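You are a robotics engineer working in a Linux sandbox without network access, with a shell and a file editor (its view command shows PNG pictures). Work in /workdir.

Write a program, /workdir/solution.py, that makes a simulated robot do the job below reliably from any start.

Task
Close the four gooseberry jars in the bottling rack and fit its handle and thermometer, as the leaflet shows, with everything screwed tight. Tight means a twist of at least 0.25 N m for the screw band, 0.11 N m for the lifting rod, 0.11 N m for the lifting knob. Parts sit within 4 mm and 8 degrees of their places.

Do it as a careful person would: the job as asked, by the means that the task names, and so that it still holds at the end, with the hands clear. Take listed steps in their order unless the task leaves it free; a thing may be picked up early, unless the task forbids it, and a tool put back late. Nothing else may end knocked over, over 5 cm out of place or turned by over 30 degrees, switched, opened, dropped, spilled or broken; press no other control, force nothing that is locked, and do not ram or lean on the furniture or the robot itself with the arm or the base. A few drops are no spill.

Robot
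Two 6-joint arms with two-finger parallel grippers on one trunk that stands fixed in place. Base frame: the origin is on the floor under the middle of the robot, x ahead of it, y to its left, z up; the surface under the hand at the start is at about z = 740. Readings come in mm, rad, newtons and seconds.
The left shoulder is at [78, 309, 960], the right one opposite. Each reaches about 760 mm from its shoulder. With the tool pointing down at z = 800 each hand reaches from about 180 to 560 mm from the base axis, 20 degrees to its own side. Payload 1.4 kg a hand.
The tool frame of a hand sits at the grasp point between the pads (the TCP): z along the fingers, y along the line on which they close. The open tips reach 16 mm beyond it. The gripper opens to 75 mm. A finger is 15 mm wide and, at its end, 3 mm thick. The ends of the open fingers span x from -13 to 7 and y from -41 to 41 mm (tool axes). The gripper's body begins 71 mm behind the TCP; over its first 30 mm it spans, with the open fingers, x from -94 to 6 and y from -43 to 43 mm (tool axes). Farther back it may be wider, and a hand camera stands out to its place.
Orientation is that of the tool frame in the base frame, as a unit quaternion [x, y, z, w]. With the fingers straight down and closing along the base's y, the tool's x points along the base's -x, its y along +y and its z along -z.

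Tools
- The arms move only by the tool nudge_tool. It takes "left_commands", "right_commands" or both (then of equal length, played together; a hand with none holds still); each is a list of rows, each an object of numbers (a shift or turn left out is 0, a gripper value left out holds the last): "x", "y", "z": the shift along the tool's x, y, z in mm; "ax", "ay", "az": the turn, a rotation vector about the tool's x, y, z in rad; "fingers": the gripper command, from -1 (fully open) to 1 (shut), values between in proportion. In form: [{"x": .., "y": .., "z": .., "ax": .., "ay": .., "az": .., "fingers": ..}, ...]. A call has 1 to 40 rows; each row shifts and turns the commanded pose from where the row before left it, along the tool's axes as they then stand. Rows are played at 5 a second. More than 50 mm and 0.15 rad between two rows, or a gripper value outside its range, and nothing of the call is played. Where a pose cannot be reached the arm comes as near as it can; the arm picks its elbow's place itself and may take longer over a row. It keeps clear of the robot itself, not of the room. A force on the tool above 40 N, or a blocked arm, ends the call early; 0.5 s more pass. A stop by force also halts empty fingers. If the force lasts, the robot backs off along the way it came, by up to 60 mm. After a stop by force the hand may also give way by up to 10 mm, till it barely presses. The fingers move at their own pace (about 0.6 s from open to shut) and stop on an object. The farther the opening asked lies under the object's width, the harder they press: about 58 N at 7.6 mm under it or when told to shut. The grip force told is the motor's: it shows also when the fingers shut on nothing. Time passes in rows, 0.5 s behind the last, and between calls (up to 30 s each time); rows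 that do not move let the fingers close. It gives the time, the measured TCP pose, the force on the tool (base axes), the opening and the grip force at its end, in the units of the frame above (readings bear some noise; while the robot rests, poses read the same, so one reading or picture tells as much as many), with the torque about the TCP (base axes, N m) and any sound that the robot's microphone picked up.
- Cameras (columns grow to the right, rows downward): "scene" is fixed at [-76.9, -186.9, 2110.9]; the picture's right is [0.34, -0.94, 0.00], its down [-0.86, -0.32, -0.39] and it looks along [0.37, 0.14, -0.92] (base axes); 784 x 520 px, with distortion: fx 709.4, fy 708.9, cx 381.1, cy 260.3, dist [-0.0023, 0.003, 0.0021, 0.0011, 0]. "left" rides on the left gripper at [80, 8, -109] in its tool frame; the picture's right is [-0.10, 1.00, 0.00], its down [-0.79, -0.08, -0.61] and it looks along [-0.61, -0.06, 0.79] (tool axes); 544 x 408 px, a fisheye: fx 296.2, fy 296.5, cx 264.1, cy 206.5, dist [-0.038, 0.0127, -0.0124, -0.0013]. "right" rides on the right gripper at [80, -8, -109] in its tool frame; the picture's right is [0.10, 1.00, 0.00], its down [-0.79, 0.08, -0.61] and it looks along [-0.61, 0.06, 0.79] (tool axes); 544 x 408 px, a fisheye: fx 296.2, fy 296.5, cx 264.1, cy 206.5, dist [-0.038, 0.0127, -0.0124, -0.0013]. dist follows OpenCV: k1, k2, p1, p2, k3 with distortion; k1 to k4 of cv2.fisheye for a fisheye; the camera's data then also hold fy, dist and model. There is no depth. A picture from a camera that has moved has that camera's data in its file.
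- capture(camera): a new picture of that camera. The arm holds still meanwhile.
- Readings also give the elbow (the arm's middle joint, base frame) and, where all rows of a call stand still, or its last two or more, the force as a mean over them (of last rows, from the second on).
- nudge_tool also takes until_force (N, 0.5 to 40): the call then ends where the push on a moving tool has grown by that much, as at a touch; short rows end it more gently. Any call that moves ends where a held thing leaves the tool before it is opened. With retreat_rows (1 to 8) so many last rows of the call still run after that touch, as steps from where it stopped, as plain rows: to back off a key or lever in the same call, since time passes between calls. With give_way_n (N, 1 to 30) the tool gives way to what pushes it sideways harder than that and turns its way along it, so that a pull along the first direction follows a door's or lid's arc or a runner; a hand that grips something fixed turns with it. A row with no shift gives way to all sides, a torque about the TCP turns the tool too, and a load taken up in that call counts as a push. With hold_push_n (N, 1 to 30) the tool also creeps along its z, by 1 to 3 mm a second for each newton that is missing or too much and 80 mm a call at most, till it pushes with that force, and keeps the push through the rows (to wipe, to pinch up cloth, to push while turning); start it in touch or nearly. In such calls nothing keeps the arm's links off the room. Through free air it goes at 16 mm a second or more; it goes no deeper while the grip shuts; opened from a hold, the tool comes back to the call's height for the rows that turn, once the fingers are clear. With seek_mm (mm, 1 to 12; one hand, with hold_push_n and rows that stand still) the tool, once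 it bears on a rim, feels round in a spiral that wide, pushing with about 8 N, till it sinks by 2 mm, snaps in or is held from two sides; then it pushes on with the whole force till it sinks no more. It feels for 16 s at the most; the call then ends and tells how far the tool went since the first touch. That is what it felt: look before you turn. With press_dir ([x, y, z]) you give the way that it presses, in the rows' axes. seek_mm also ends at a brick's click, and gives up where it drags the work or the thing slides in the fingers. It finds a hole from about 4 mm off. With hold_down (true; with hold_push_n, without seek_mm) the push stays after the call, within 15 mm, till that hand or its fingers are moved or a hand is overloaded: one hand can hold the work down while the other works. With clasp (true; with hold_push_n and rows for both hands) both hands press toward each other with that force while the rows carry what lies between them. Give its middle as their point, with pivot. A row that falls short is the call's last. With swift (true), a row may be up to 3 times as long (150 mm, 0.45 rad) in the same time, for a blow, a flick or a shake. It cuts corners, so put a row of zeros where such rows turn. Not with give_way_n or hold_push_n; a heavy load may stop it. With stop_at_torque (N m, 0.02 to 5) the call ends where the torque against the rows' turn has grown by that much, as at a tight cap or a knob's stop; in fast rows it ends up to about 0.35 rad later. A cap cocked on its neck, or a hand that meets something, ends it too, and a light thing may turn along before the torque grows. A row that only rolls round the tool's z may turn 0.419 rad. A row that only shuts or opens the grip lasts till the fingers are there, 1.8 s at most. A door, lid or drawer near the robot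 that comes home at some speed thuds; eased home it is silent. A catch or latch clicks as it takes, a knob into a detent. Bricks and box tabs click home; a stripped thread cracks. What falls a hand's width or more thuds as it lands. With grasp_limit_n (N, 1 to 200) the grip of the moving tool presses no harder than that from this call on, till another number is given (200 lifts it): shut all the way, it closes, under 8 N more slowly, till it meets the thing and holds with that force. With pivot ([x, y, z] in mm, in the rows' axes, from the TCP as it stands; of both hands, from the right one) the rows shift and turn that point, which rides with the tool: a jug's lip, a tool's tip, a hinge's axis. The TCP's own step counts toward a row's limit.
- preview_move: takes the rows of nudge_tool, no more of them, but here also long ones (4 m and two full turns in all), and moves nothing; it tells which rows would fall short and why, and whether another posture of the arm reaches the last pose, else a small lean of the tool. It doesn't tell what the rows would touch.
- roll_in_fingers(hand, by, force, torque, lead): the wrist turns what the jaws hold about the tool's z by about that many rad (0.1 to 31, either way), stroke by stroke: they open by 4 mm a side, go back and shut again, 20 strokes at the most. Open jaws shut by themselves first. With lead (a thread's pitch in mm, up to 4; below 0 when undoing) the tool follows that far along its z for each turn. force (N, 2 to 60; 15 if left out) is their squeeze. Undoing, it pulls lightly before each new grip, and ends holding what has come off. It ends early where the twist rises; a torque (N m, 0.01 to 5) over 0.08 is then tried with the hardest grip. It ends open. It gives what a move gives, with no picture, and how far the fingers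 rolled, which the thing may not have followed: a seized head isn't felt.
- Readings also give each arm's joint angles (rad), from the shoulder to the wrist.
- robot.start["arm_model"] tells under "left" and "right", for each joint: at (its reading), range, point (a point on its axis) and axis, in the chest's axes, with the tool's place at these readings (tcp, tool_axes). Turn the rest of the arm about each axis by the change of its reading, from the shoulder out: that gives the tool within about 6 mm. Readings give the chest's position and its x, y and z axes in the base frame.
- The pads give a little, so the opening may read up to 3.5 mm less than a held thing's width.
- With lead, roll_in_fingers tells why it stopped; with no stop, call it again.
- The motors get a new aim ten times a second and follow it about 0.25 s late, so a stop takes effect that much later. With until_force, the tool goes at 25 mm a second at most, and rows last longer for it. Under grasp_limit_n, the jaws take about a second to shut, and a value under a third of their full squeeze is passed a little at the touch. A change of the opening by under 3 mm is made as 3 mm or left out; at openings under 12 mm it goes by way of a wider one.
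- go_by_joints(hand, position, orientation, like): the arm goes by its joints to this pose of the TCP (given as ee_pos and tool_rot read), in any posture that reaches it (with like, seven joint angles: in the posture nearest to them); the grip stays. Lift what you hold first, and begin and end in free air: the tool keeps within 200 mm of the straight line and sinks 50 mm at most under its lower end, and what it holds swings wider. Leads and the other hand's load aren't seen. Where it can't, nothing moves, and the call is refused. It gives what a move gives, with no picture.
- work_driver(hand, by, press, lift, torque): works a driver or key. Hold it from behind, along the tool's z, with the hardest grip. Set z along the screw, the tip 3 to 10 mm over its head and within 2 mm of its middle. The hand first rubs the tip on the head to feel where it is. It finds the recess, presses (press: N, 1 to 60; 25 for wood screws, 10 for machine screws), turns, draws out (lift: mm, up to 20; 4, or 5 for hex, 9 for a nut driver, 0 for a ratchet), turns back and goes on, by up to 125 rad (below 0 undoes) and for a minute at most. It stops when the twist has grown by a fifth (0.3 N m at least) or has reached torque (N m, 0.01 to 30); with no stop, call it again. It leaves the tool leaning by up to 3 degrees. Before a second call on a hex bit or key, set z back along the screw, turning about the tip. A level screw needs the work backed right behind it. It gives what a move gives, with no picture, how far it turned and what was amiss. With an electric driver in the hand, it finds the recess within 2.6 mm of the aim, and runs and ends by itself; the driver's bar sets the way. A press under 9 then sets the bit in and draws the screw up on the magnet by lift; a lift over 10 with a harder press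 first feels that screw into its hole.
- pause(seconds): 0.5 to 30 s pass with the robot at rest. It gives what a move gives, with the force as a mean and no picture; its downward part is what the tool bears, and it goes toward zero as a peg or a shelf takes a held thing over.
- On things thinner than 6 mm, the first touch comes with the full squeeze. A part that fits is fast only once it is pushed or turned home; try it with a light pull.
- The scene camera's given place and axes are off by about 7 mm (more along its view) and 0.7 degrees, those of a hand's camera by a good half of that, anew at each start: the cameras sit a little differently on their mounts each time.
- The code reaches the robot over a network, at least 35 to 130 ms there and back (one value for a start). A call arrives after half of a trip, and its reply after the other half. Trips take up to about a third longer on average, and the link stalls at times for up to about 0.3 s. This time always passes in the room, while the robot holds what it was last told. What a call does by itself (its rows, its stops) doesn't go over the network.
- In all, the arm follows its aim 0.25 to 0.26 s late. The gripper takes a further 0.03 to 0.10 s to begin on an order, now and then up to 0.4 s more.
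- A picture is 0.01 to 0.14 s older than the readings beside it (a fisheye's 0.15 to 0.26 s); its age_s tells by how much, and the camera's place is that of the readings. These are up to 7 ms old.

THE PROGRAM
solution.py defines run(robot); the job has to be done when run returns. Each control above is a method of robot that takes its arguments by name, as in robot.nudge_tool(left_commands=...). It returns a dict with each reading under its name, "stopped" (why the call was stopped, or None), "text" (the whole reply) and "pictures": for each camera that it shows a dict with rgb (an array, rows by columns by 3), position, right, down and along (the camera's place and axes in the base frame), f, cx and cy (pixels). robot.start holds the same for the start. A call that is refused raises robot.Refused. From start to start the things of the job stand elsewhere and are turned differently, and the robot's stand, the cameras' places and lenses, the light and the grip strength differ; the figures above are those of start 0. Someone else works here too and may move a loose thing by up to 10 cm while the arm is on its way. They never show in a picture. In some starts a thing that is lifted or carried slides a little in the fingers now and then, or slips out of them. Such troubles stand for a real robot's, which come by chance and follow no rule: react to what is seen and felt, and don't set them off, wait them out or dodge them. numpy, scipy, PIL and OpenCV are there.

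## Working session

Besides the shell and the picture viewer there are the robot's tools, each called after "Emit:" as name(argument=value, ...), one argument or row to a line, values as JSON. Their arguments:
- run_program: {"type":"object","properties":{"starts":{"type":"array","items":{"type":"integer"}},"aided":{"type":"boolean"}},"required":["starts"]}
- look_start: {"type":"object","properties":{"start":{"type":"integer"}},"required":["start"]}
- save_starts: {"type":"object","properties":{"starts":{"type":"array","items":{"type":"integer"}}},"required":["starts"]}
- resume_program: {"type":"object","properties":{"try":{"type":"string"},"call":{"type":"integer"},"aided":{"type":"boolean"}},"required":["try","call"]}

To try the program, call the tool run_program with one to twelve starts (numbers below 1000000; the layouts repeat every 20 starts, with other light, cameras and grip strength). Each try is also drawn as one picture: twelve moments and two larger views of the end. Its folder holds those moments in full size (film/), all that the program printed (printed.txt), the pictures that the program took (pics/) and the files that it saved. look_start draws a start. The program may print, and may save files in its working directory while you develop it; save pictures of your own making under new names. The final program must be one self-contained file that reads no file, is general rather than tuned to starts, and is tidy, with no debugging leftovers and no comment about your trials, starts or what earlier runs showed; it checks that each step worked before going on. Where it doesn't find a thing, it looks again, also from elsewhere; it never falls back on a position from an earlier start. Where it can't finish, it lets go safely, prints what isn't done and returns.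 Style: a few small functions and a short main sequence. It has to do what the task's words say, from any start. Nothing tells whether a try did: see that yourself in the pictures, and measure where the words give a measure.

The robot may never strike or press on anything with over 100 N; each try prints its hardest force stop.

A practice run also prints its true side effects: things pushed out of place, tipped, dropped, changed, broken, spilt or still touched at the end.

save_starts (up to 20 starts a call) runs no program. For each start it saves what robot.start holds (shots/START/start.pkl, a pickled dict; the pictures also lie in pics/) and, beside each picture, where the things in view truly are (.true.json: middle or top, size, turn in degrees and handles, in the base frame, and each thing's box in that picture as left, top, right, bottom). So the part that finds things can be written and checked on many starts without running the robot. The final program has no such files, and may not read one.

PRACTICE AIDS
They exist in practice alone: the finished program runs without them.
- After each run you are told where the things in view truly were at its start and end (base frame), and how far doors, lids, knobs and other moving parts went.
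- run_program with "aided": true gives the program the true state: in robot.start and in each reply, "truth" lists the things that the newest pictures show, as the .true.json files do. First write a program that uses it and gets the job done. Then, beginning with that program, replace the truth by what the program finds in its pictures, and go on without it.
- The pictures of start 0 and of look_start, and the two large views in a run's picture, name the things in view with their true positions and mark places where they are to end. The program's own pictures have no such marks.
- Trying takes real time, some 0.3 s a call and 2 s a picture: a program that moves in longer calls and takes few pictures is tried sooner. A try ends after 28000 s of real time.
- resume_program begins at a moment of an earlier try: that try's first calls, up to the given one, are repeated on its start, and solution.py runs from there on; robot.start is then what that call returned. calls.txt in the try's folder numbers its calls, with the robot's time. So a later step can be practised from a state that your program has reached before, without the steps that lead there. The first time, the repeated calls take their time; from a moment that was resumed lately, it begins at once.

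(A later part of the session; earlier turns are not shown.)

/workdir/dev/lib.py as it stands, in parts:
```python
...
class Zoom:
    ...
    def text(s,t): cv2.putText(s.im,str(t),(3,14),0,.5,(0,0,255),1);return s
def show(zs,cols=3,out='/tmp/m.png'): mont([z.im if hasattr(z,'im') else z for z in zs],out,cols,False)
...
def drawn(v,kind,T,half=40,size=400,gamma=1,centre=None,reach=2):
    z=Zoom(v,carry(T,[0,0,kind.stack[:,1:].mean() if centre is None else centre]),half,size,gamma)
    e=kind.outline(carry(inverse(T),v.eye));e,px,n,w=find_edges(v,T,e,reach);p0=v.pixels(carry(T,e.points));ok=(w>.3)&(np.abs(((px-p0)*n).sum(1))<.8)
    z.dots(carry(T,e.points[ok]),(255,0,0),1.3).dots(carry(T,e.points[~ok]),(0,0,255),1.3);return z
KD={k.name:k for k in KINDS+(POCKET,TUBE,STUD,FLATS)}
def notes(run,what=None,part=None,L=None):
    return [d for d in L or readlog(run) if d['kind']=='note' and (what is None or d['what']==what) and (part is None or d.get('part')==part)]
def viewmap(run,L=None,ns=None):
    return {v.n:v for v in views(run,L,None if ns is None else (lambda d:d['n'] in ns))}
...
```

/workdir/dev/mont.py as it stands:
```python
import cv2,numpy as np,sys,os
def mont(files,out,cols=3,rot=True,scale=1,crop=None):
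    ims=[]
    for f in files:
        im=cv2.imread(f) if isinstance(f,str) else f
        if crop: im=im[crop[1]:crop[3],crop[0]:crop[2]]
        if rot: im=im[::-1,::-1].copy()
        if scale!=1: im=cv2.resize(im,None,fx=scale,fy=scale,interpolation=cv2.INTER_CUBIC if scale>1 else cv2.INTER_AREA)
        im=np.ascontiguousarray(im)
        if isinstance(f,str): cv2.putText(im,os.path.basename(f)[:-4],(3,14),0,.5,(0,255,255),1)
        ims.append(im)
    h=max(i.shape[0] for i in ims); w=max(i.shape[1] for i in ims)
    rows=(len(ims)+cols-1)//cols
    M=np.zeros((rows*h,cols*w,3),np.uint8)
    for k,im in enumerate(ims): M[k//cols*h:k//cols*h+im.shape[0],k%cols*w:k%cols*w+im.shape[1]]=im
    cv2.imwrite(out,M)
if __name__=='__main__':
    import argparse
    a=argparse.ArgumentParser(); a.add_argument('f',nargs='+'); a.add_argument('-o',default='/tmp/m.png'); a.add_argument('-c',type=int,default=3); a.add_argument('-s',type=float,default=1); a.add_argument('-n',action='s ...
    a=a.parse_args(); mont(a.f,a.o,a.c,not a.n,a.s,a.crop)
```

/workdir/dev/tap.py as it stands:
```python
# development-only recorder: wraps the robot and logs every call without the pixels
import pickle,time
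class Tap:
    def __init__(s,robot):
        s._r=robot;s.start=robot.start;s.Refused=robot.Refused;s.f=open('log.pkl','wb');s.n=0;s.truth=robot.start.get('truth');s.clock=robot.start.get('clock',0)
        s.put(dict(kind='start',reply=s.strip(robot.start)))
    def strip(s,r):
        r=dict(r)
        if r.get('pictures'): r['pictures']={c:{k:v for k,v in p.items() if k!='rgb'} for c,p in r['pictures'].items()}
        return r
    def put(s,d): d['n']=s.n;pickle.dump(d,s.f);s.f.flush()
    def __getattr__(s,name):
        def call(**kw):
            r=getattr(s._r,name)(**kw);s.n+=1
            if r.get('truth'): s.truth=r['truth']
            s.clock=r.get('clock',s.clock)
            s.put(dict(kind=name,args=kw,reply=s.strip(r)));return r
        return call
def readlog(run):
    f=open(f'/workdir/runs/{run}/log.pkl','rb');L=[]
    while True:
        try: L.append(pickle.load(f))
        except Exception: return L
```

```bash
cd /workdir && cat src/f_find.py; cat dev/hooks.py dev/lib.py
```

```text
# ---------------------------------------------------------------- finding the parts

def doubled(directions):
    x, y = np.moveaxis(directions, -1, 0)
    return np.stack([x * x - y * y, 2 * x * y], -1)


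def grain(colours, sharpness=0):
    """The direction of the edges in a picture as a doubled angle, up to 1 in size."""
    slopes = np.stack([cv2.Sobel(np.log(colours + 20), -1, 1 - k, k) / 8 for k in (0, 1)], 3)
    angles = doubled(slopes).sum(2)
    size = np.linalg.norm(angles, axis=2) + 1e-9
    return angles * ((size / maximum_filter(size, 3)) ** sharpness / (size + 0.0015))[..., None]


def hues(view, pixels):
    """How much redder and how much bluer than the view's wood some pixels are."""
    wood = view.pixels(table_grid(20, TABLE, view.eye * [0, 1, 0] + [480, 0, 0], (150, 200)))
    ratios = [np.log(view.colours(p) + 12) @ np.float32([[1, 0], [-1, -1], [0, 1]]) for p in (pixels, wood[view.shows(wood)])]
    return np.moveaxis(ratios[0] - np.median(ratios[1], 0), -1, 0) if len(ratios[1]) else np.zeros((2, *pixels.shape[:-1]))


def roundness(view, pixels):
    return grain(view.colours(pixels))


def greenness(view, pixels):
    red, blue = hues(view, pixels)
    return (np.clip((-red - 0.45 * blue - 0.08) / 0.15, 0, 1) * (red > -0.24))[..., None]


def redness(view, pixels):
    return np.clip(hues(view, pixels)[0] - 0.4, 0, 0.5)[..., None]


def steepness(view, pixels):
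    colours = cv2.GaussianBlur(np.log(view.colours(pixels) + 20), (0, 0), 2.2)
    return np.sqrt(sum(cv2.Sobel(colours, -1, 1 - k, k) ** 2 for k in (0, 1)).sum(2, keepdims=True))


def mosaic(views, cue, height):
    """A grid over the table at a height, and what the views together show of a cue there."""
    grid = table_grid(2, TABLE + height, (470, 0), (270, 680))
    total, weight = 0, 0.3
    for view in views:
        pixels = view.pixels(grid)
        trust = cv2.erode(np.float32(view.shows(pixels)), None, iterations=5 if cue is steepness else 1)
        trust = trust * (300 / np.linalg.norm(grid - view.eye, axis=2)) ** 3
        total, weight = total + trust[..., None] * cue(view, pixels), weight + trust
    return grid, total / weight[..., None]


def places(views, cue, height, inner, outer):
    """Places at a height where the views agree on a cue between two radii, the plainest first."""
    grid, shown = mosaic(views, cue, height)
    around = table_grid(2, 0, (0, 0), (outer, outer))[..., 1::-1]
    radius = np.linalg.norm(around, axis=2, keepdims=True)
    kernel = (radius >= inner) * (radius <= outer) / (radius + 4)
    kernel = kernel / kernel.sum() * (doubled(unit(around)) if cue is roundness else 1)
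    score = sum(cv2.filter2D(shown[..., k], -1, kernel[..., k]) for k in range(shown.shape[2]))
    peaks = (score == maximum_filter(score, outer + 1)) & (score > 0.01)
    return sorted(zip(score[peaks], grid[peaks]), key=lambda peak: -peak[0])[:60]


def plain_spots(views):
    """Places in front of the robot round which no edge of a board or of anything else shows."""
    grid, shown = mosaic(views, steepness, 5)
    edges = cv2.dilate(np.float32(shown), cv2.getStructuringElement(cv2.MORPH_ELLIPSE, (35, 35)))[::10, ::10]
    spots = grid[::10, ::10]
    near = (np.abs(spots[..., 0] - 420) < 150) & (np.abs(spots[..., 1]) < 480)
    return spots[near & (edges < np.percentile(edges[near], 25))]


def tint_at(views, place):
    """How much redder and bluer a place is than what lies around it."""
    rings = [place + np.vstack([r * compass(24) for r in radii]) for radii in ((7, 13, 17, 19), (36, 46, 56))]
    return np.mean([hues(v, v.pixels(rings[0])).mean(1) - np.median(hues(v, v.pixels(rings[1])), 1) for v in views], 0)


def nearest_views(views, place, count):
    around = place + 25 * compass(6)
    showing = [view for view in views if view.shows(view.pixels(around)).sum() > 4]
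    return sorted(showing, key=lambda view: np.linalg.norm(view.eye - place))[:count]


def crowding(points, normals):
    """How many edge points lie along with each one; edges that fall together in a picture count once."""
    apart = points[:, None] - points
    return np.exp(-(apart * normals).sum(2) ** 2 / 4 - (apart ** 2).sum(2) / 25).sum(1)


def rim_of(pixels, count=40):
    """Evenly spaced pixels round the hull of some others."""
    corners = cv2.convexHull(np.float32(pixels))[:, 0]
    corners = np.vstack([corners, corners[:1]])
    lengths = np.r_[0, np.cumsum(np.linalg.norm(np.diff(corners, axis=0), axis=1))]
    return np.stack([np.interp(np.arange(count) / count * lengths[-1], lengths, side) for side in corners.T], 1)


CONTENTS = [np.vstack([(radius + grown) * compass(12) + (z + grown * end) * UP for radius, z, end in ((22, 4, -1), (22, 48, 1), (13, 61, 1))])
            for grown in (-4, 4)]


def green_contrast(view, pose, moves):
    """How much greener a view is just inside the outline of a jar's contents than just outside, for some moves in pixels."""
    inside, outside = (sample(view.green, rim_of(view.pixels(carry(pose, points))) + moves[:, :, None]).mean(2) for points in CONTENTS)
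    return inside - 0.7 * outside


def slide(views, kind, pose, shifts=np.zeros((1, 3)), every=1):
    """How well the views show a part at a pose, for each of some shifts; a view may be 2 mm out."""
    total = np.zeros(len(shifts))
    for view in views:
        edges = kind.outline(carry(inverse(pose), view.eye))[::every]
        middle = carry(pose, edges.points.mean(0))
        pitch = max(view.focal[0] / np.linalg.norm(middle - view.eye), 0.8)
        moves = (view.pixels(middle + shifts) - view.pixels(middle)) / pitch
        half = np.ceil(np.abs(moves).max(0)) + 2
        grid = pitch * table_grid(1, 0, (0, 0), half)[..., :2]
        pixels, normals = edges.drawn(view, pose)
        weights = np.minimum(2.8 / crowding(pixels / pitch, normals), every) / kind.size
        scores = np.tensordot(sample(view.grain, pixels + grid[:, :, None]), doubled(normals) * weights[:, None])
        scores -= 0.12 * view.shows(pixels) @ weights
        if kind is JAR:
            scores += 0.25 * green_contrast(view, pose, grid)
        total = total + sample(np.float32(maximum_filter(scores, 3)), (moves + half)[:, ::-1])
    return total / max(len(views), 1)


def likeness(views, kind, pose):
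    return slide(views, kind, pose)[0]


def plainness(views, kind, pose):
    """How sure it is that the views show a part at a pose: its edges run the right way and lie in the right place."""
    share = fit_pose(views, pose, kind.outline, [0.3] * 6, (2,), kind.middle * UP).share
    return np.sqrt(max(likeness(views, kind, pose), 0) * share)


def attitudes(lean, lying=40):
    """Ways to stand or lie with this lean."""
    count = 1 if lean % 180 == 0 else lying if 45 < lean < 135 else 10
    return [spin(360 * i / count) @ turn([np.radians(lean), 0, 0]) for i in range(count)]


def resting(kind, axes, place, level):
    """The part's pose with its blob over a place and its lowest point on a level."""
    pose = frame(place - axes @ (kind.middle * UP), axes)
    return shifted(pose, (level - carry(pose, kind.hull)[:, 2].min()) * UP)


SHIFTS = block(np.arange(-14, 15, 2), np.arange(-14, 15, 2), np.arange(-12, 17, 2))
SMALL_SHIFTS = block(*[range(-4, 5, 2)] * 3)
STANDING = [2, 2, 0.5, 0.01, 0.01, 0.01]


def levelled(views, kind, poses):
    """Where a part nearly stands on the table, a board or a puck: its poses, fitted anew as standing there."""
    standing = {}
    for pose, level in itertools.product(poses, (TABLE, BOARD, PUCK_TOP)[:3 if kind is RING else 2]):
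        if abs(level - pose[2, 3]) < 9 and lean(pose) < 35:
            standing.setdefault(level, resting(kind, spin(heading(pose)), carry(pose, kind.middle * UP), level))
    return [fit_pose(views, pose, kind.outline, STANDING, (5, 4, 3, 2, 2)).pose for pose in standing.values()]


def best_shift(views, kind, pose, shifts):
    """The best score and pose of a part among some shifts of a pose."""
    scores = slide(views, kind, pose, shifts, 2)
    return scores.max(), shifted(pose, shifts[scores.argmax()])


def best_of(trials):
    return max(trials, key=lambda trial: trial[0])


def tipped(views, kind, pose):
    """A part's pose, tipped about its middle step by step while the views show it better."""
    best, middle = best_shift(views, kind, pose, SMALL_SHIFTS), frame(kind.bulk[-1, 2] / 2 * UP)
    for step in np.array([11, 11, 11, 5, 5]) * min(1, 70 / kind.bulk[-1, 2]):
        tips = [best[1] @ middle @ frame(axes=turn(np.radians(step) * axis)) @ inverse(middle) for axis in compass(4)]
        best = best_of([best] + [best_shift(views, kind, tip, SMALL_SHIFTS) for tip in tips])
    return best[1]


def best_match(views, kind, poses):
    """The best score and pose of a part near any of some poses; standing level is the likeliest."""
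    ranked = [pose for _, pose in sorted((best_shift(views, kind, pose, SHIFTS) for pose in poses), key=lambda trial: -trial[0])]
    leans = [round(lean(pose)) for pose in ranked]
    best = [pose for index, pose in enumerate(ranked) if index < 3 or leans[index] not in leans[:index]]
    poses = [fit_pose(views, tipped(views, kind, pose), kind.outline, [4, 4, 4, 8, 8, 8], (5, 4, 3, 2), kind.middle * UP).pose for pose in best]
    trials = [(plainness(views, kind, pose), pose) for pose in poses + levelled(views, kind, sorted(best + poses, key=lean))]
    return max(trials, key=lambda trial: trial[0] * (1.22 if lean(trial[1]) < 0.1 else 1))


def starts(kind, place, level=TABLE + 8):
    """The ways in which a part may rest at a place."""
    return [resting(kind, axes, place, level) for lean in kind.leans for axes in attitudes(lean)]


class Thing:
    def __init__(self, kind, pose):
        self.kind, self.pose = kind, pose

    @property
    def place(self):
        return carry(self.pose, self.kind.middle * UP)

    @property
    def top(self):
        return carry(self.pose, self.kind.hull)[:, 2].max()

    def covers(self, points):
        """How far points are outside the part (below 0: inside)."""
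        local = carry(inverse(self.pose), points)[..., None, :]
        radius, bottom, top = self.kind.bulk.T
        out, over = np.hypot(local[..., 0], local[..., 1]) - radius, np.abs(local[..., 2] - (bottom + top) / 2) - (top - bottom) / 2
        return (np.hypot(np.maximum(out, 0), np.maximum(over, 0)) + np.minimum(np.maximum(out, over), 0)).min(-1)


LOW = (roundness, 24, 8, 28)
SEARCHES = {  # where to look, how many places to try, and the limits of the tint there
    RING: (LOW, 6, (0.05, -0.2), (1, 1)),
    LID: (LOW, 6, (-1, -0.12), (-0.07, 1)),
    BAND: (LOW, 7, (-0.1, -1), (1, 0.08)),
    JAR: ((greenness, 35, 0, 24), 6, (-1, -1), (0.15, 0.03)),
    THERMOMETER: ((redness, 143, 0, 10), 2, (-9, -9), (9, 9)),
    ROD: ((roundness, 118, 3, 12), 6, (-9, -9), (9, 9)),
    KNOB: (LOW, 10, (-0.08, -0.4), (0.3, 0.12))}


STANDS = {RING: (PUCK, PUCK_TOP), THERMOMETER: (HOLDER, BOARD)}


def in_rack(rack, place):
    return np.abs(carry(inverse(rack), place)[:2]).max() < 88


def find_things(views, rack, wanted, taken, ruled_out):
    """The wanted number of each kind, as far as the views show them away from the rack, places taken and false finds."""
    maps, things = functools.cache(lambda cue: places(views, *cue)), []

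    def vacant(kind, place):
        others = [other for other in things + taken if other.kind is not STANDS.get(kind, [None])[0]]
        near = [np.hypot(*(place - other.place)[:2]) < other.kind.bulk[:, 0].max() + 12 for other in others]
        near += [np.hypot(*(place - other.place)[:2]) < 12 for other in ruled_out if other.kind is kind]
        return not in_rack(rack, place) and not any(near)

    def lacking(kind):
        return sum(thing.kind is kind for thing in things) < wanted[kind]

    def accept(thing):
        if lacking(thing.kind) and vacant(thing.kind, thing.place):
            things.append(thing)

    for kind, (cue, tries, low, high) in SEARCHES.items():
        trials = []
        for strength, place in maps(cue) if wanted[kind] else []:
            near = nearest_views(views, place, 8) if vacant(kind, place) else []
            if near and np.all((low < tint_at(near, place)) & (tint_at(near, place) < high)):
                score, pose = best_match(near[:5], kind, starts(kind, place))
                trials.append((score + strength / 2, Thing(kind, pose)))
                if score > 0.36:
                    accept(trials[-1][1])
            if len(trials) == tries or not lacking(kind):
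                break
        for _, thing in sorted(trials, key=lambda trial: -trial[0]):
            accept(thing)
        taken = taken + [Thing(HOLDER, thing.pose) for thing in things if thing.kind is kind is THERMOMETER]
    return things
# ---- development tracing
import os,re,traceback,io
cv2.setNumThreads(1)
np.set_printoptions(precision=1,suppress=True,linewidth=200)
TAP=None;SCENE=None;LASTFIT=[]
START=int(re.search(r'start(\d+)',os.getcwd()).group(1)) if 'start' in os.getcwd() else -1
TRACE=open('trace.txt','w') if START>=0 else None
def log(*a): _print(f'{TAP.n:4d} {TAP.clock:5.0f}',*a,flush=True,file=TRACE)
import builtins;_print=builtins.print
def print(*a): log('>>>',*a)
def dg(a,b): g=gap(a,b);return f'{g[:3]}{np.degrees(g[3:])}'
def hook(f):
    name=f.__name__.rstrip('_');orig=globals()[name];globals()[name]=lambda *a,**k:f(orig,*a,**k)
_look=Arm.look
def _look2(self):
    v=_look(self);v.n=TAP.n
    TAP.put(dict(kind='view',side=self.side,pose=v.pose,tool=v.tool,angles=v.angles,width=float(self.width),errors=self.chain.errors,mount=self.chain.true_mount(),tag=traceback.extract_stack()[-2].name))
    return v
Arm.look=_look2
_send=Arm.send
def _send2(self,rows,**o):
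    r=_send(self,rows,**o);t=self.reply['text']
    extra=[l for l in t.split('\n') if 'sound' in l]
    if extra or not r and 'torque grew' not in t: log('   !',self.side,self.reply['stopped'],extra,[l[:150] for l in t.split('\n') if 'reach' in l],self.pose[:3,3])
    return r
Arm.send=_send2
def note(what,**k): TAP.put(dict(kind='note',what=what,**k))
def truth(kind,place):
    l=[t for t in TAP.truth or [] if kind.name in t['name'] and np.hypot(*(np.array(t['centre'][:2])-place[:2]))<30]
    return ' '.join(f"truth{t['centre']}{t['foot_top_z'][0]} y{t['yaw']} t{t['tilt']}" for t in l)
@hook
def fit_pose_(o,*a,**k):
    f=o(*a,**k);LASTFIT.append(f);del LASTFIT[:-10];return f
@hook
def get_bearings_(o,s):
    o(s);log('rack',s.rack[:2,3],round(heading(s.rack),1),'cpu',round(time.process_time()),' '.join(f'{t.kind.name[:3]}({t.place[0]:.0f},{t.place[1]:.0f},{lean(t.pose):.0f})' for t in s.loose))
LASTMATCH=[]
@hook
def best_match_(o,V,*a):
    r=o(V,*a);LASTMATCH[:]=[[v.n for v in V],round(float(r[0]),2),r[1][:3,3],round(lean(r[1]))];return r
@hook
def take_stock_(o,s,V):
    n=len(s.loose);o(s,V)
    if n: log('STOCK',' '.join(f'{t.kind.name[:3]}({t.place[0]:.0f},{t.place[1]:.0f},{lean(t.pose):.0f})' for t in s.loose[n:]))
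@hook
def put_down_(o,s,arm,end):
    t=arm.load;o(s,arm,end);log('  PUT DOWN',t.kind.name,t.place,f'lean {lean(t.pose):.0f}')
@hook
def inspect_(o,s,arm,t):
    p=t.place;n=TAP.n
    try: V=o(s,arm,t)
    except Trouble: note('inspect',part=t.kind.name,pose=t.pose,ok=False,views=LASTMATCH[0]);log('inspect FAIL',t.kind.name,p,LASTMATCH[1:],truth(t.kind,p));raise
    note('inspect',part=t.kind.name,pose=t.pose,ok=True,views=[v.n for v in V])
    log('inspect',t.kind.name,arm.side[0],t.pose[:3,3],f'lean {lean(t.pose):.1f} yaw {wrapped(heading(t.pose),60):.0f} moved',t.place-p,f'score {LASTMATCH[1]} elbow {V[0].angles[2]:.2f} {V[1].angles[2]:.2f}',truth(t.kind,t.place));return V
@hook
def refine_(o,V,t,*a,**k):
    p=t.pose@frame(t.kind.middle*UP);r=o(V,t,*a,**k);note('refine',part=t.kind.name,pose=t.pose,views=[v.n for v in V],by=traceback.extract_stack()[-3].name,score=r)
    log('  refine',dg(p,t.pose@frame(t.kind.middle*UP)),f'score {r:.2f} share {LASTFIT[-1].share:.2f}',truth(t.kind,t.place));return r
@hook
def reach_for_(o,s,arm,t,hold,grasp,V):
    o(s,arm,t,hold,grasp,V);log('  at',arm.side[0],f'pitch {180-lean(grasp):.0f}',dg(t.pose@grasp,arm.pose),'F',arm.force)
@hook
def let_go_(o,arm,hold):
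    if not arm.load: log('  let go w',arm.width)
    o(arm,hold)
@hook
def take_(o,s,leg,t,V):
    log('  leg',leg.arm.side[0],'hold',HOLDS[t.kind].index(leg.hold),f'cost {leg.cost:.1f} to',leg.end[:3,3]);o(s,leg,t,V)
@hook
def check_load_(o,arm,*a):
    P=frame(arm.hold.height*UP);h=arm.held
    try: v=o(arm,*a)
    except Trouble: log('  load lost w',arm.width);raise
    note('load',part=arm.load.kind.name,pose=arm.load.pose,views=[v.n],held=arm.held)
    log('  load w',arm.width,'pad',carry(arm.held,arm.hold.height*UP),dg(h@P,arm.held@P),f'share {LASTFIT[-1].share:.2f}',truth(arm.load.kind,arm.load.place));return v
@hook
def aim_at_(o,s,V,seat):
    o(s,V,seat);note('aim',part=seat.base.kind.name,pose=shifted(seat.base.pose,seat.shift),views=[v.n for v in V]);log('  aim',seat.pose[:3,3],seat.shift,f'share {LASTFIT[-1].share:.2f}')
PLAIN=[]
@hook
def plainness_(o,V,k,p):
    r=o(V,k,p);PLAIN[:]=[r,p,V];return r
@hook
def check_seated_(o,arm,t,*a):
    try: o(arm,t,*a)
    finally: note('seated',part=t.kind.name,pose=PLAIN[1],views=[v.n for v in PLAIN[2]],score=PLAIN[0]);log(f'  seated {PLAIN[0]:.2f}',(PLAIN[1]-t.pose)[:3,3],truth(t.kind,t.place))
_grip=Arm.grip
def _grip2(self,*a,**k):
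    _grip(self,*a,**k)
    if traceback.extract_stack()[-2].name=='centre_ring': log('  neck w',self.width)
Arm.grip=_grip2
@hook
def press_(o,arm,goal,h):
    m=gap(goal,arm.pose)[:3];r=o(arm,goal,h);log(f'   press {h:.0f} from',m,'to',gap(goal,arm.pose)[:3],'F',arm.force,'w',arm.width);return r
STROKES=[]
@hook
def stroke_(o,arm,poses,hold,tw):
    f=arm.follow;info=[]
    def follow(p,**k):
        z=arm.pose[2,3];r=f(p,**k)
        if 'stop_at_torque' in k: info.append(f'{arm.pose[2,3]-z:.1f}/{float(arm.torque[2]):.2f}')
        return r
    arm.follow=follow
    try: r=o(arm,poses,hold,tw)
    finally: del arm.follow
    STROKES.append(f"{r[0]:.0f}{'S' if r[1] else ''}:{info[0]}");return r
@hook
def tighten_(o,*a):
    del STROKES[:]
    try: return o(*a)
    finally: log('  strokes',' '.join(STROKES))
@hook
def widest_stroke_(o,*a):
    r=o(*a);log('  stroke',r[0].side[0],f'pitch {180-lean(r[1][0]):.0f} n {len(r[1])}');return r
@hook
def rack_moved_(o,s,v):
    r=o(s,v);f=LASTFIT[-1];log('  rack',dg(s.rack,f.pose),f'share {f.share:.2f} count {f.count:.0f}');return r
@hook
def find_rack_(o,s,arm):
    p=s.rack;o(s,arm);log('  RACK found',dg(p,s.rack),[round(f.share,2) for f in LASTFIT[-4:]])
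class Pick(pickle.Pickler):
    def persistent_id(s,x):
        if x is TAP: return 'tap'
        if isinstance(x,Kind): return 'kind:'+x.name
def state(s): return dict(rack=s.rack,spots=s.spots,loose=[(t.kind.name,t.pose) for t in s.loose],fixed=[(t.kind.name,t.pose) for t in s.fixed],arms={a.side:dict(errors=a.chain.errors,seat=a.chain.seat,sag=a.sag,way=a.way,slack=a.slack,aim=a.aim) for a in s.arms})
@hook
def install_(o,s,seat):
    note('state',part=seat.kind.name,**state(s));log('==',seat.kind.name,'cpu',round(time.process_time()))
    if seat.kind.name in SKIP.get(START,SKIP.get(None,())): return
    try: o(s,seat)
    except Trouble as e:
        log('FAILED',e)
        if not GO_ON: raise
SKIP={};GO_ON=True
@hook
def run_(o,robot):
    global TAP
    TAP=Tap(robot);o(TAP);log('end cpu',round(time.process_time()))
def restore(robot,run,n):
    """scene as it was at the state note of an earlier try"""
    global TAP
    L=readlog(run);d=[d for d in L if d['kind']=='note' and d['what']=='state' and d['n']==n][0]
    class R:
        start=L[0]['reply'];Refused=robot.Refused
        def __getattr__(s,k): return getattr(robot,k)
    TAP=Tap(R());s=Scene(TAP);K={k.name:k for k in globals().values() if isinstance(k,Kind)}
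    s.rack=d['rack'];s.spots=d['spots'];s.loose=[Thing(K[k],p) for k,p in d['loose']];s.fixed=[Thing(K[k],p) for k,p in d['fixed']]
    r=TAP.pause(seconds=.5)
    for a in s.arms:
        e=d['arms'][a.side];a.note(r);a.chain.errors=e['errors'];a.chain.seat=e['seat'];a.sag,a.way,a.slack,a.aim=e['sag'],e['way'],e['slack'],e['aim']
    return s
import os
os.environ.setdefault('OMP_NUM_THREADS','1');os.environ.setdefault('OPENBLAS_NUM_THREADS','1')
import glob,pickle,sys,json,time
for _f in sorted(glob.glob('/workdir/src/[a-y]_*.py')): exec(compile(open(_f).read(),_f,'exec'))
cv2.setNumThreads(1)
np.set_printoptions(precision=2,suppress=True,linewidth=200)
from mont import mont
from tap import Tap,readlog
def load(run): return pickle.load(open(f'/workdir/runs/{run}/log.pkl','rb'))
_look=Arm.look
def _look2(self):
    v=_look(self)
    if isinstance(self.robot,Tap):
        v.n=self.robot.n
        self.robot.put(dict(kind='view',side=self.side,pose=v.pose,tool=v.tool,angles=v.angles,width=float(self.width),errors=self.chain.errors,mount=self.chain.true_mount(),tag=getattr(self.robot,'tag','') if 'tag' in self.robot.__dict__ else ''))
    return v
Arm.look=_look2
def picfiles(run):
    return [f for f in sorted(glob.glob(f'/workdir/runs/{run}/pics/*.png'),key=lambda f:int(os.path.basename(f).split('_')[0])) if not os.path.basename(f).startswith('000')]
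def views(run,L=None,only=None):
    L=L or readlog(run);out=[];files=picfiles(run);k=-1;CH={h:Chain(L[0]['reply'],h) for h in('left','right')}
    ncap=sum(d['kind']=='capture' for d in L);files=files[len(files)-ncap:]
    for i,d in enumerate(L):
        if d['kind']=='capture': k+=1;c=d
        if d['kind']=='view' and (only is None or only(d)):
            p=dict(c['reply']['pictures'][d['side']]);assert d['side'] in files[k],(files[k],d['side'])
            p['rgb']=cv2.imread(files[k])[...,::-1]
            v=View(p,CH[d['side']],d['angles']);v.__dict__.update({k:d[k] for k in('pose','tool','angles','width','errors','tag','n','side','mount')});v.file=files[k];v.raw=p['rgb'];v.truth=c['reply'].get('truth');hide_hand(v,v.width);out.append(v)
    return out
def resumed(robot,run,upto=10**9):
    L=readlog(run);now=robot.start;print('resume keys',[k for k in now if not k.startswith(('left','right'))])
    robot=Tap(robot);robot.start=L[0]['reply'];A={h:Arm(robot,h) for h in('left','right')}
    robot.f.seek(0);robot.f.truncate();robot.put(L[0])
    for d in L:
        if d['n']>upto: break
        if d['kind']=='view': A[d['side']].chain.errors=d['errors']
    r=robot.pause(seconds=.5)
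    for a in A.values(): a.note(r);a.aim=a.read
    return robot,A,L
class Zoom:
    """upright pinhole crop of a view about a 3D point; half = half width in mm at the point"""
    def __init__(s,v,point,half=45,size=560,gamma=1,up=UP):
        point=np.asarray(point,float);z=unit(point-v.eye);x=np.cross(z,up)
        if np.linalg.norm(x)<.15: x=-v.pose[:3,0]-z*(z@-v.pose[:3,0])
        x=unit(x);y=np.cross(z,x);s.R=np.c_[x,y,z];s.eye=v.eye;s.f=size/2/half*np.linalg.norm(point-v.eye);s.c=size/2;s.v=v
        g=np.stack(np.meshgrid(np.arange(size),np.arange(size)),-1)
        px=v.pixels(s.eye+s.rays(g)*100)
        im=cv2.remap(np.ascontiguousarray(v.raw),np.float32(px),None,cv2.INTER_CUBIC)
        if gamma!=1: im=np.uint8(255*(im/255.)**gamma)
        s.im=np.ascontiguousarray(im[...,::-1])
    def rays(s,g):
        g=np.asarray(g,float);return unit(np.concatenate([(g-s.c)/s.f,np.ones(g.shape[:-1]+(1,))],-1))@s.R.T
    def px(s,P):
        l=(np.asarray(P,float)-s.eye)@s.R;return l[...,:2]/l[...,2:]*s.f+s.c
    def dots(s,P,col=(0,0,255),r=1):
        for p in s.px(np.reshape(P,(-1,3))):
            if np.abs(p).max()<5000: cv2.circle(s.im,tuple(np.round(p*16).astype(int).tolist()),int(r*16),col,-1,cv2.LINE_AA,4)
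        return s
    def ring(s,pose,r,z,col=(0,0,255),n=36): return s.dots(carry(pose,compass(n)*r+z*UP),col)
    def text(s,t): cv2.putText(s.im,str(t),(3,14),0,.5,(0,0,255),1);return s
def show(zs,cols=3,out='/tmp/m.png'): mont([z.im if hasattr(z,'im') else z for z in zs],out,cols,False)
def tri(eyes,rays):
    A=sum(np.eye(3)-np.outer(r,r) for r in rays);b=sum((np.eye(3)-np.outer(r,r))@e for e,r in zip(eyes,rays));P=np.linalg.solve(A,b)
    return P,[np.linalg.norm(np.cross(P-e,r)) for e,r in zip(eyes,rays)]
def drawn(v,kind,T,half=40,size=400,gamma=1,centre=None,reach=2):
    z=Zoom(v,carry(T,[0,0,kind.stack[:,1:].mean() if centre is None else centre]),half,size,gamma)
    e=kind.outline(carry(inverse(T),v.eye));e,px,n,w=find_edges(v,T,e,reach);p0=v.pixels(carry(T,e.points));ok=(w>.3)&(np.abs(((px-p0)*n).sum(1))<.8)
    z.dots(carry(T,e.points[ok]),(255,0,0),1.3).dots(carry(T,e.points[~ok]),(0,0,255),1.3);return z
KD={k.name:k for k in KINDS+(POCKET,TUBE,STUD,FLATS)}
def notes(run,what=None,part=None,L=None):
    return [d for d in L or readlog(run) if d['kind']=='note' and (what is None or d['what']==what) and (part is None or d.get('part')==part)]
def viewmap(run,L=None,ns=None):
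    return {v.n:v for v in views(run,L,None if ns is None else (lambda d:d['n'] in ns))}
def track(run,side,L=None):
    """list of (n, rows, aim poses, read pose, reply, args) per nudge of that arm"""
    L=L or readlog(run);rd=lambda r:frame(r[side+'_ee_pos'],Rotation.from_quat(r[side+'_tool_rot']).as_matrix());aim=rd(L[0]['reply']);out=[]
    for d in L:
        if d['kind']=='nudge_tool' and side+'_commands' in d['args']:
            aims=[aim]
            for row in d['args'][side+'_commands']:
                s=[row.get(k,0) for k in ROW_KEYS];aim=aim@frame(s[:3],turn(s[3:]));aims.append(aim)
            r=d['reply'];out.append((d['n'],np.array(aims),rd(r),r,d['args']))
            if r['stopped'] or 'out of reach' in r['text']: aim=rd(r)
    return out
```

```bash
cd /workdir && ls runs | tail -12; cat dev/rep.py; sed -n '/== band/,$p' runs/059*start34*/trace.txt | cut -c1-220 | head -90
```

```text
057_start41
058_start41
059_start20
059_start22
059_start26
059_start27
059_start30
059_start31
059_start34
059_start35
059_start36
059_start53
"""rep.py NNN [max lines a start] : short digest of each trace"""
import sys,glob,re
M=int(sys.argv[2]) if len(sys.argv)>2 else 14
for d in sorted(glob.glob(f'/workdir/runs/{sys.argv[1]}_start*'),key=lambda d:int(d.split('start')[1])):
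    L=open(d+'/trace.txt').read().split('\n');print('##',d.split('_')[-1],L[-2][:40] if len(L)>1 else '');k='';out=[];seen=set()
    for l in L:
        m=re.search(r'== (\w+)',l)
        if m: k=m.group(1)
        if re.search(r'>>>|FAIL|STOCK|RACK|sound|!',l) or ('PUT DOWN' in l and k!='ring'):
            if l in seen: continue
            seen.add(l);out.append('  '+k[:4]+' '+re.sub(r'\s+',' ',l).replace('Trying again: ','').replace('; the commanded pose is now the measured one','').replace('[] ','')[:170])
    print('\n'.join(out[:M]+([f'  ...{len(out)-M} more'] if len(out)>M else [])))
 581   947 == band cpu 168
 586   960 inspect band r [ 373.5 -543.6  749.1] lean 14.2 yaw 26 moved [-1.7  0.5  0.8] score 0.69 elbow 1.68 1.67 truth[376.0, -544.0, 757.0]737.0 y-152.0 t15
 586   960   leg r hold 0 cost 0.3 to [ 585.9 -216.6  812.7]
 588   962   refine [-0.1 -0.   0.2][ 0.  -0.1 -0. ] score 0.51 share 0.93 truth[376.0, -544.0, 757.0]737.0 y-152.0 t15
 588   962   refine [-0.1 -0.1  0.1][-0. -0. -0.] score 0.52 share 0.94 truth[376.0, -544.0, 757.0]737.0 y-152.0 t15
 595   970   at r pitch 20 [-0.1  1.6 -1. ][0.2 0.  0.1] F [-0.7  0.7  0.9]
 597   972   load w 51.0 pad [-0.   0.1  9.9] [ 0.3  0.1 -0.4][-0.1 -0.2  0. ] share 0.91 truth[376.0, -544.0, 757.0]738.0 y-151.0 t15
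 601   979   load w 51.0 pad [0.1 0.1 9.7] [ 0.1  0.  -0.2][-0.  -0.1  0. ] share 0.78 truth[584.0, -208.0, 868.0]857.0 y-75.0 t0
 601   979   rack [-0.5 -1.4 -0.1][-0.   0.  -0.1] share 0.93 count 40
 601   979   aim [ 585.9 -216.6  812.7] [-0.  0.  0.] share 0.21
 605   984    press 4 from [-0.6  1.2 15. ] to [-1.2  0.   4.8] F [1.  0.5 0.1] w 51.0
 606   986    press -3 from [-1.2  0.   4.8] to [-1.3 -0.5 -1.5] F [-1.8  0.1  1.2] w 50.8
 610   990   seated 0.56 [-2.5 -0.4 -0.4] truth[584.0, -215.0, 823.0]812.0 y-73.0 t0
 610   990   stroke r pitch 25 n 19
 612   994   seated 0.51 [ 1.2 -1.6 -0.1] truth[584.0, -215.0, 823.0]812.0 y-73.0 t0
 644  1058   let go w 66.2
 648  1062   seated 0.49 [3.4 0.3 0.1] truth[585.0, -214.0, 817.0]806.0 y94.0 t0
 648  1062   strokes 135:-1.7/0.05 135:-1.7/0.08 135:-1.5/0.05 135:-0.7/0.05 15S:-0.8/-0.03 8S:-0.3/-0.01
 648  1062 == band cpu 172
 652  1070 inspect band r [ 541.2 -485.7  749.7] lean 0.0 yaw -0 moved [ 3.4 -2.2 -0.2] score 0.38 elbow 0.91 1.32 
 652  1070   leg r hold 0 cost 0.7 to [ 582.6 -123.5  812.2]
 654  1073   refine [ 0.1  0.  -0.2][ 0. -0. -0.] score 0.07 share 0.40 
 654  1073   refine [-0.1 -0.3 -0.1][0. 0. 0.] score 0.08 share 0.23 
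 661  1080   at r pitch 20 [-1.1  1.2 -2.8][ 0.3  0.2 -0.2] F [ 0.7 -0.3 -0.4]
 663  1082   load w 50.8 pad [-1.9  0.1  9.1] [0.7 0.1 0.7][-0.   0.9  0. ] share 0.48 
 667  1090   load w 50.8 pad [-1.   0.2 11. ] [1.  0.1 1.9][ 0.1  0.7 -0. ] share 0.56 
 667  1090   rack [ 1.4 -0.7 -0.1][-0.   0.  -0.1] share 0.85 count 28
 667  1090   aim [ 583.  -124.4  812.2] [ 0.4 -0.9  0. ] share 0.34
 671  1095    press 4 from [-0.2 -0.4 14.1] to [ 0.4 -0.2  6.2] F [-0.3 -0.4  0.1] w 50.8
 672  1097    press -3 from [ 0.4 -0.2  6.2] to [0.7 0.5 0.7] F [0.9 0.3 0.7] w 50.8
 676  1100   seated 0.56 [-2.   1.  -0.4] 
 676  1100   stroke r pitch 30 n 16
 678  1104   seated 0.57 [ 0.4  0.4 -0.2] 
 712  1169   let go w 66.4
 716  1174   seated 0.00 [0.3 0.7 0.3] 
 716  1174   strokes 112:-1.3/0.08 112:-1.2/0.10 112:-1.5/0.07 112:-1.4/0.04 105S:-0.7/-0.01 0S:0.2/0.00
 716  1174 >>> Trying again: the band does not seem to sit right.
 720  1182 >>> Trying again: the rack is not to be seen.
 724  1189   RACK found [0.6 1.2 0. ][ 0. -0.  1.] [np.float64(0.99), np.float64(0.35), np.float64(0.38), np.float64(0.58)]
 728  1197 inspect band r [ 578.8 -123.3  806. ] lean 0.7 yaw 0 moved [-3.8 -1.  -0.2] score 0.51 elbow 1.10 1.17 
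 728  1197   stroke r pitch 30 n 16
 730  1201   seated 0.11 [-1.1 -4.8 -0.2] 
 730  1201   strokes 
 730  1201 >>> Trying again: the band does not seem to sit right.
 734  1208   RACK found [1.2 2.3 0. ][ 0.   0.  -1.1] [np.float64(0.36), np.float64(0.49), np.float64(1.0), np.float64(0.29)]
 738  1213 inspect band r [ 579.5 -122.8  805.1] lean 0.4 yaw -0 moved [-5.5 -1.9 -7.1] score 0.49 elbow 1.13 1.09 
 738  1213   leg r hold 0 cost 0.8 to [ 585.  -121.   812.3]
 740  1216   refine [-0.3  0.1  0.3][ 0.1  0.3 -0. ] score 0.34 share 0.68 
 740  1216   refine [0.  0.1 0. ][-0.  0.  0.] score 0.34 share 0.69 
 747  1224   at r pitch 25 [-0.9 -0.1 -2.7][-0.1  0.3 -0. ] F [ 1.7  0.4 -0.5]
 749  1226   load w 50.8 pad [-1.1  0.   9.1] [-0.4  0.  -0.8][-0.1  0.2  0. ] share 0.53 
 753  1229   load w 50.8 pad [-1.   0.1  8.7] [ 0.1  0.  -0.4][-0.  -0.2  0. ] share 0.57 
 753  1229   rack [-2.2 -3.3  0. ][-0.  -0.   0.1] share 0.89 count 24
 753  1229   aim [ 584.6 -120.2  812.2] [0. 0. 0.] share 0.18
 757  1234    press 4 from [-4.1 -2.1 12.1] to [-4.6 -1.9  5.3] F [ 0.9 -0.4 -1.1] w 50.8
 758  1236    press -3 from [-4.6 -1.9  5.3] to [-4.8 -2.   0.7] F [-3.  -1.3 -0.5] w 50.8
 762  1239   seated 0.11 [-5.  -3.8 -0.4] 
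 762  1239 >>> Trying again: the band does not seem to sit right.
 766  1247   RACK found [-0.4 -0.3 -0.1][-0.  -0.   0.1] [np.float64(1.0), np.float64(0.38), np.float64(1.0), np.float64(0.66)]
 770  1255 inspect band r [ 579.  -124.5  805.8] lean 0.9 yaw 3 moved [-4.9 -4.3 -6.3] score 0.51 elbow 1.11 1.18 
 770  1255   leg r hold 0 cost 0.8 to [ 584.1 -120.4  812.1]
 772  1257   refine [ 0.1  0.  -0. ][ 0.   0.2 -0. ] score 0.34 share 0.70 
 772  1257   refine [ 0.   0.1 -0. ][-0.  0.  0.] score 0.33 share 0.67 
 777  1263   at r pitch 25 [-0.5 -0.1 -1. ][-0.   0.4  0.1] F [-1.9 -0.9 -0.2]
 779  1266   load w 51.0 pad [-1.6 -0.   9. ] [-0.1 -0.  -0.3][ 0.  -0.2 -0. ] share 0.57 
 783  1269   load w 51.0 pad [-1.5 -0.   9. ] [0.1 0.  0.1][ 0.1 -0.4 -0. ] share 0.34 
 783  1269   rack [-1.3 -3.   0. ][ 0. -0. -0.] share 0.89 count 24
 783  1269   aim [ 584.1 -120.4  812.1] [ 0. -0.  0.] share 0.20
 787  1274    press 4 from [-1.8 -0.3 17.4] to [ 3.7  1.7 15.5] F [-1.1 -1.5  3.1] w 51.0
 791  1279    press 4 from [-2.5 -1.  17.3] to [-2.2 -1.4 13.9] F [0.3 0.3 5.5] w 51.0
 795  1283    press 4 from [-3.1 -2.3 15.2] to [ 1.4 -0.7 13.2] F [ 1.3 -0.2  2.7] w 51.0
 799  1288    press 4 from [-0.9  0.4 15.6] to [ 2.5  1.4 13. ] F [2.5 0.7 0.8] w 51.0
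 803  1292    press 4 from [-1.1 -0.4 16.3] to [ 2.4 -0.2 12.9] F [1.8 0.1 2.4] w 51.0
 807  1297    press 4 from [-0.7 -0.4 16.6] to [ 4.3  1.2 13.1] F [2.4 0.4 1.6] w 51.0
 811  1301    press 4 from [-1.8 -1.8 17.6] to [ 2.6 -0.1 12.2] F [2.6 0.4 2.5] w 51.3
 815  1306    press 4 from [-3.  -0.3 16.6] to [ 2.5  1.7 14. ] F [-0.5  0.4 -0.4] w 51.3
 819  1311    press 4 from [-1.9 -0.9 16.1] to [ 3.3  0.2 12.6] F [ 1.1 -0.4  1.2] w 51.3
 823  1315    press 4 from [-1.4  0.4 16.7] to [ 4.4  2.3 14.2] F [1.5 0.  1.5] w 51.3
 827  1320    press 4 from [-1.7 -0.1 15.3] to [ 3.1  2.  12.5] F [ 1.  -0.1 -0.1] w 51.3
 828  1321 >>> Trying again: the band does not go in.
 830  1325   load w 51.0 pad [-1.4 -0.   9.1] [ 0.1 -0.   0.1][ 0.  -0.3 -0. ] share 0.36 
 833  1333    press -5 from [35.1  2.3 37.2] to [38.   2.1 30.4] F [-8.9  1.  30.2] w 51.3
 836  1337   PUT DOWN band [ 399.2 -297.8  796.3] lean 9
 840  1344 inspect band r [ 403.2 -298.3  801.9] lean 2.7 yaw -29 moved [ 3.9  0.2 20.7] score 0.29 elbow 1.95 1.76 
 840  1344   leg r hold 0 cost 0.8 to [ 584.1 -120.4  812.1]
 842  1348   refine [ 0.5  0.5 -0.9][ 0.7 -0.1 -0. ] score 0.26 share 0.43 
 842  1348   refine [-0.4  0.3 -0.2][ 0.  0. -0.] score 0.24 share 0.46 
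 849  1356   at r pitch 25 [-0.7  0.7 -1. ][0.1 0.2 0.1] F [-0.1  0.5 -1.1]
 851  1358   load w 51.0 pad [ 0.7 -0.1 11.1] [ 0.1 -0.1  0.1][-0.   0.2  0. ] share 0.39 
 855  1364   load w 49.4 pad [ 0.6 -0.  11.1] [-0.1  0.  -0.1][ 0.1  0.1 -0. ] share 0.15 
```

```bash
cd /workdir && cat > /tmp/a.py <<'E'
from lib import *
Z=[]
for run,ns in (('059_start34',(678,716,730,762)),('059_start35',(602,668,698))):
    L=readlog(run);N=[d for d in notes(run,'seated',L=L) if d['n'] in ns];V=viewmap(run,L,[d['views'][0] for d in N])
    for d in N:
        v=V[d['views'][0]];Z.append(drawn(v,KD[d['part']],d['pose'],70,380).text(f"{run[-2:]} {d['n']} {d['score']:.2f}"))
show(Z,4)
E
dev/py /tmp/a.py; grep -n "seated\|>>>\|strokes\|RACK" runs/059_start35/trace.txt | sed -n '/ 5[0-9][0-9] /,$p' | cut -c1-200| tail -32
```

```text
267: 668  1071   seated 0.18 [0.6 2.4 0.4] truth[559.0, 9.0, 824.0]800.0 y-123.0 t22
268: 668  1071 >>> Trying again: the band does not seem to sit right.
269: 673  1081   RACK found [-4.9  0.4  0. ][ 0.   0.  -0.4] [np.float64(0.97), np.float64(0.38), np.float64(0.24), np.float64(0.57)]
281: 698  1110   seated 0.00 [-1.7  1.5 -0.7] truth[558.0, 6.0, 823.0]803.0 y-133.0 t19
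282: 698  1110 >>> Trying again: the band does not seem to sit right.
283: 702  1115   RACK found [ 0.  -0.3 -0. ][-0.   0.  -0.1] [np.float64(0.4), np.float64(0.91), np.float64(0.42), np.float64(0.58)]
296: 735  1158   seated 0.56 [-1.3 -1.3 -0.4] truth[556.0, 7.0, 823.0]812.0 y-106.0 t0
298: 738  1168   seated 0.61 [-0.9  2.4 -0.8] truth[556.0, 7.0, 823.0]812.0 y-106.0 t0
300: 785  1246   seated 0.50 [-1.   0.5 -0.3] truth[557.0, 7.0, 817.0]806.0 y59.0 t0
301: 785  1246   strokes 90:-1.0/0.10 90:-1.2/0.08 90:-1.2/0.11 90:-1.0/0.11 90:-0.9/0.06 90:-0.9/0.07 22S:-0.3/0.00 0S:-0.5/-0.05
314: 811  1286   seated 0.51 [-0.5 -0.4  0. ] truth[575.0, 99.0, 823.0]812.0 y-37.0 t0
316: 814  1296   seated 0.56 [ 0.2  1.3 -0.4] truth[575.0, 99.0, 823.0]812.0 y-37.0 t0
318: 852  1366   seated 0.52 [ 0.   0.9 -0. ] truth[575.0, 100.0, 817.0]806.0 y131.0 t0
319: 852  1366   strokes 112:-1.6/0.07 112:-1.2/0.06 112:-0.5/0.05 112:-0.6/0.06 105S:-0.4/-0.04 8S:-0.9/0.05
332: 878  1405   seated 0.55 [-0.2 -0.   0.6] 
334: 881  1414   seated 0.54 [1.1 1.3 0.7] 
336: 915  1477   seated 0.49 [0.9 0.5 0.6] 
337: 915  1477   strokes 158:-1.0/0.08 158:-1.7/0.08 158:-1.7/0.10 82S:-1.3/0.04 0S:-0.6/-0.01
350: 941  1516   seated 0.55 [-0.5 -0.2 -0.3] 
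352: 944  1525   seated 0.47 [-0.1  2.5  0.2] 
354: 976  1587   seated 0.45 [-1.2  1.7 -0.1] 
355: 976  1587   strokes 180:-1.7/0.07 180:-1.3/0.11 180:-1.4/0.05 22S:-0.6/0.02 0S:0.1/-0.05
368:1002  1623   seated 0.40 [-3.9  1.9  0.3] truth[593.0, 48.0, 819.0]748.0 y-128.0 t0
382:1031  1663   seated 0.40 [-0.5 -0.5  0.2] 
384:1033  1667   seated 0.38 [0.8 0.1 0.2] 
386:1149  1900   seated 0.36 [1.9 0.5 0.2] 
387:1149  1900   strokes 128:-0.9/0.01 128:-0.4/0.05 128:-0.7/0.05 128:-0.9/0.05 128:-1.1/0.05 128:-0.2/0.08 128:-1.0/0.08 128:-0.6/0.08 128:-0.9/0.04 128:-1.1/0.05 128:-1.1/0.04 128:-0.8/0.07 128:-1.
409:1201  2060   seated 0.51 [-0.3  0.7  1. ] 
411:1203  2065   seated 0.53 [1.9 1.4 0.7] 
413:1300  2286   seated 0.53 [1.4 0.2 0.6] 
414:1300  2286   strokes 120:-0.3/0.02 120:-1.2/0.04 120:-0.9/0.02 120:-1.0/0.05 120:-0.5/0.04 120:-0.9/0.08 120:-0.6/0.10 120:-0.3/-0.06 120:-0.1/0.04 120:-0.9/0.07 120:-0.3/0.08 120:-0.7/0.02 120:-0
415:1300  2286 >>> All done.
```

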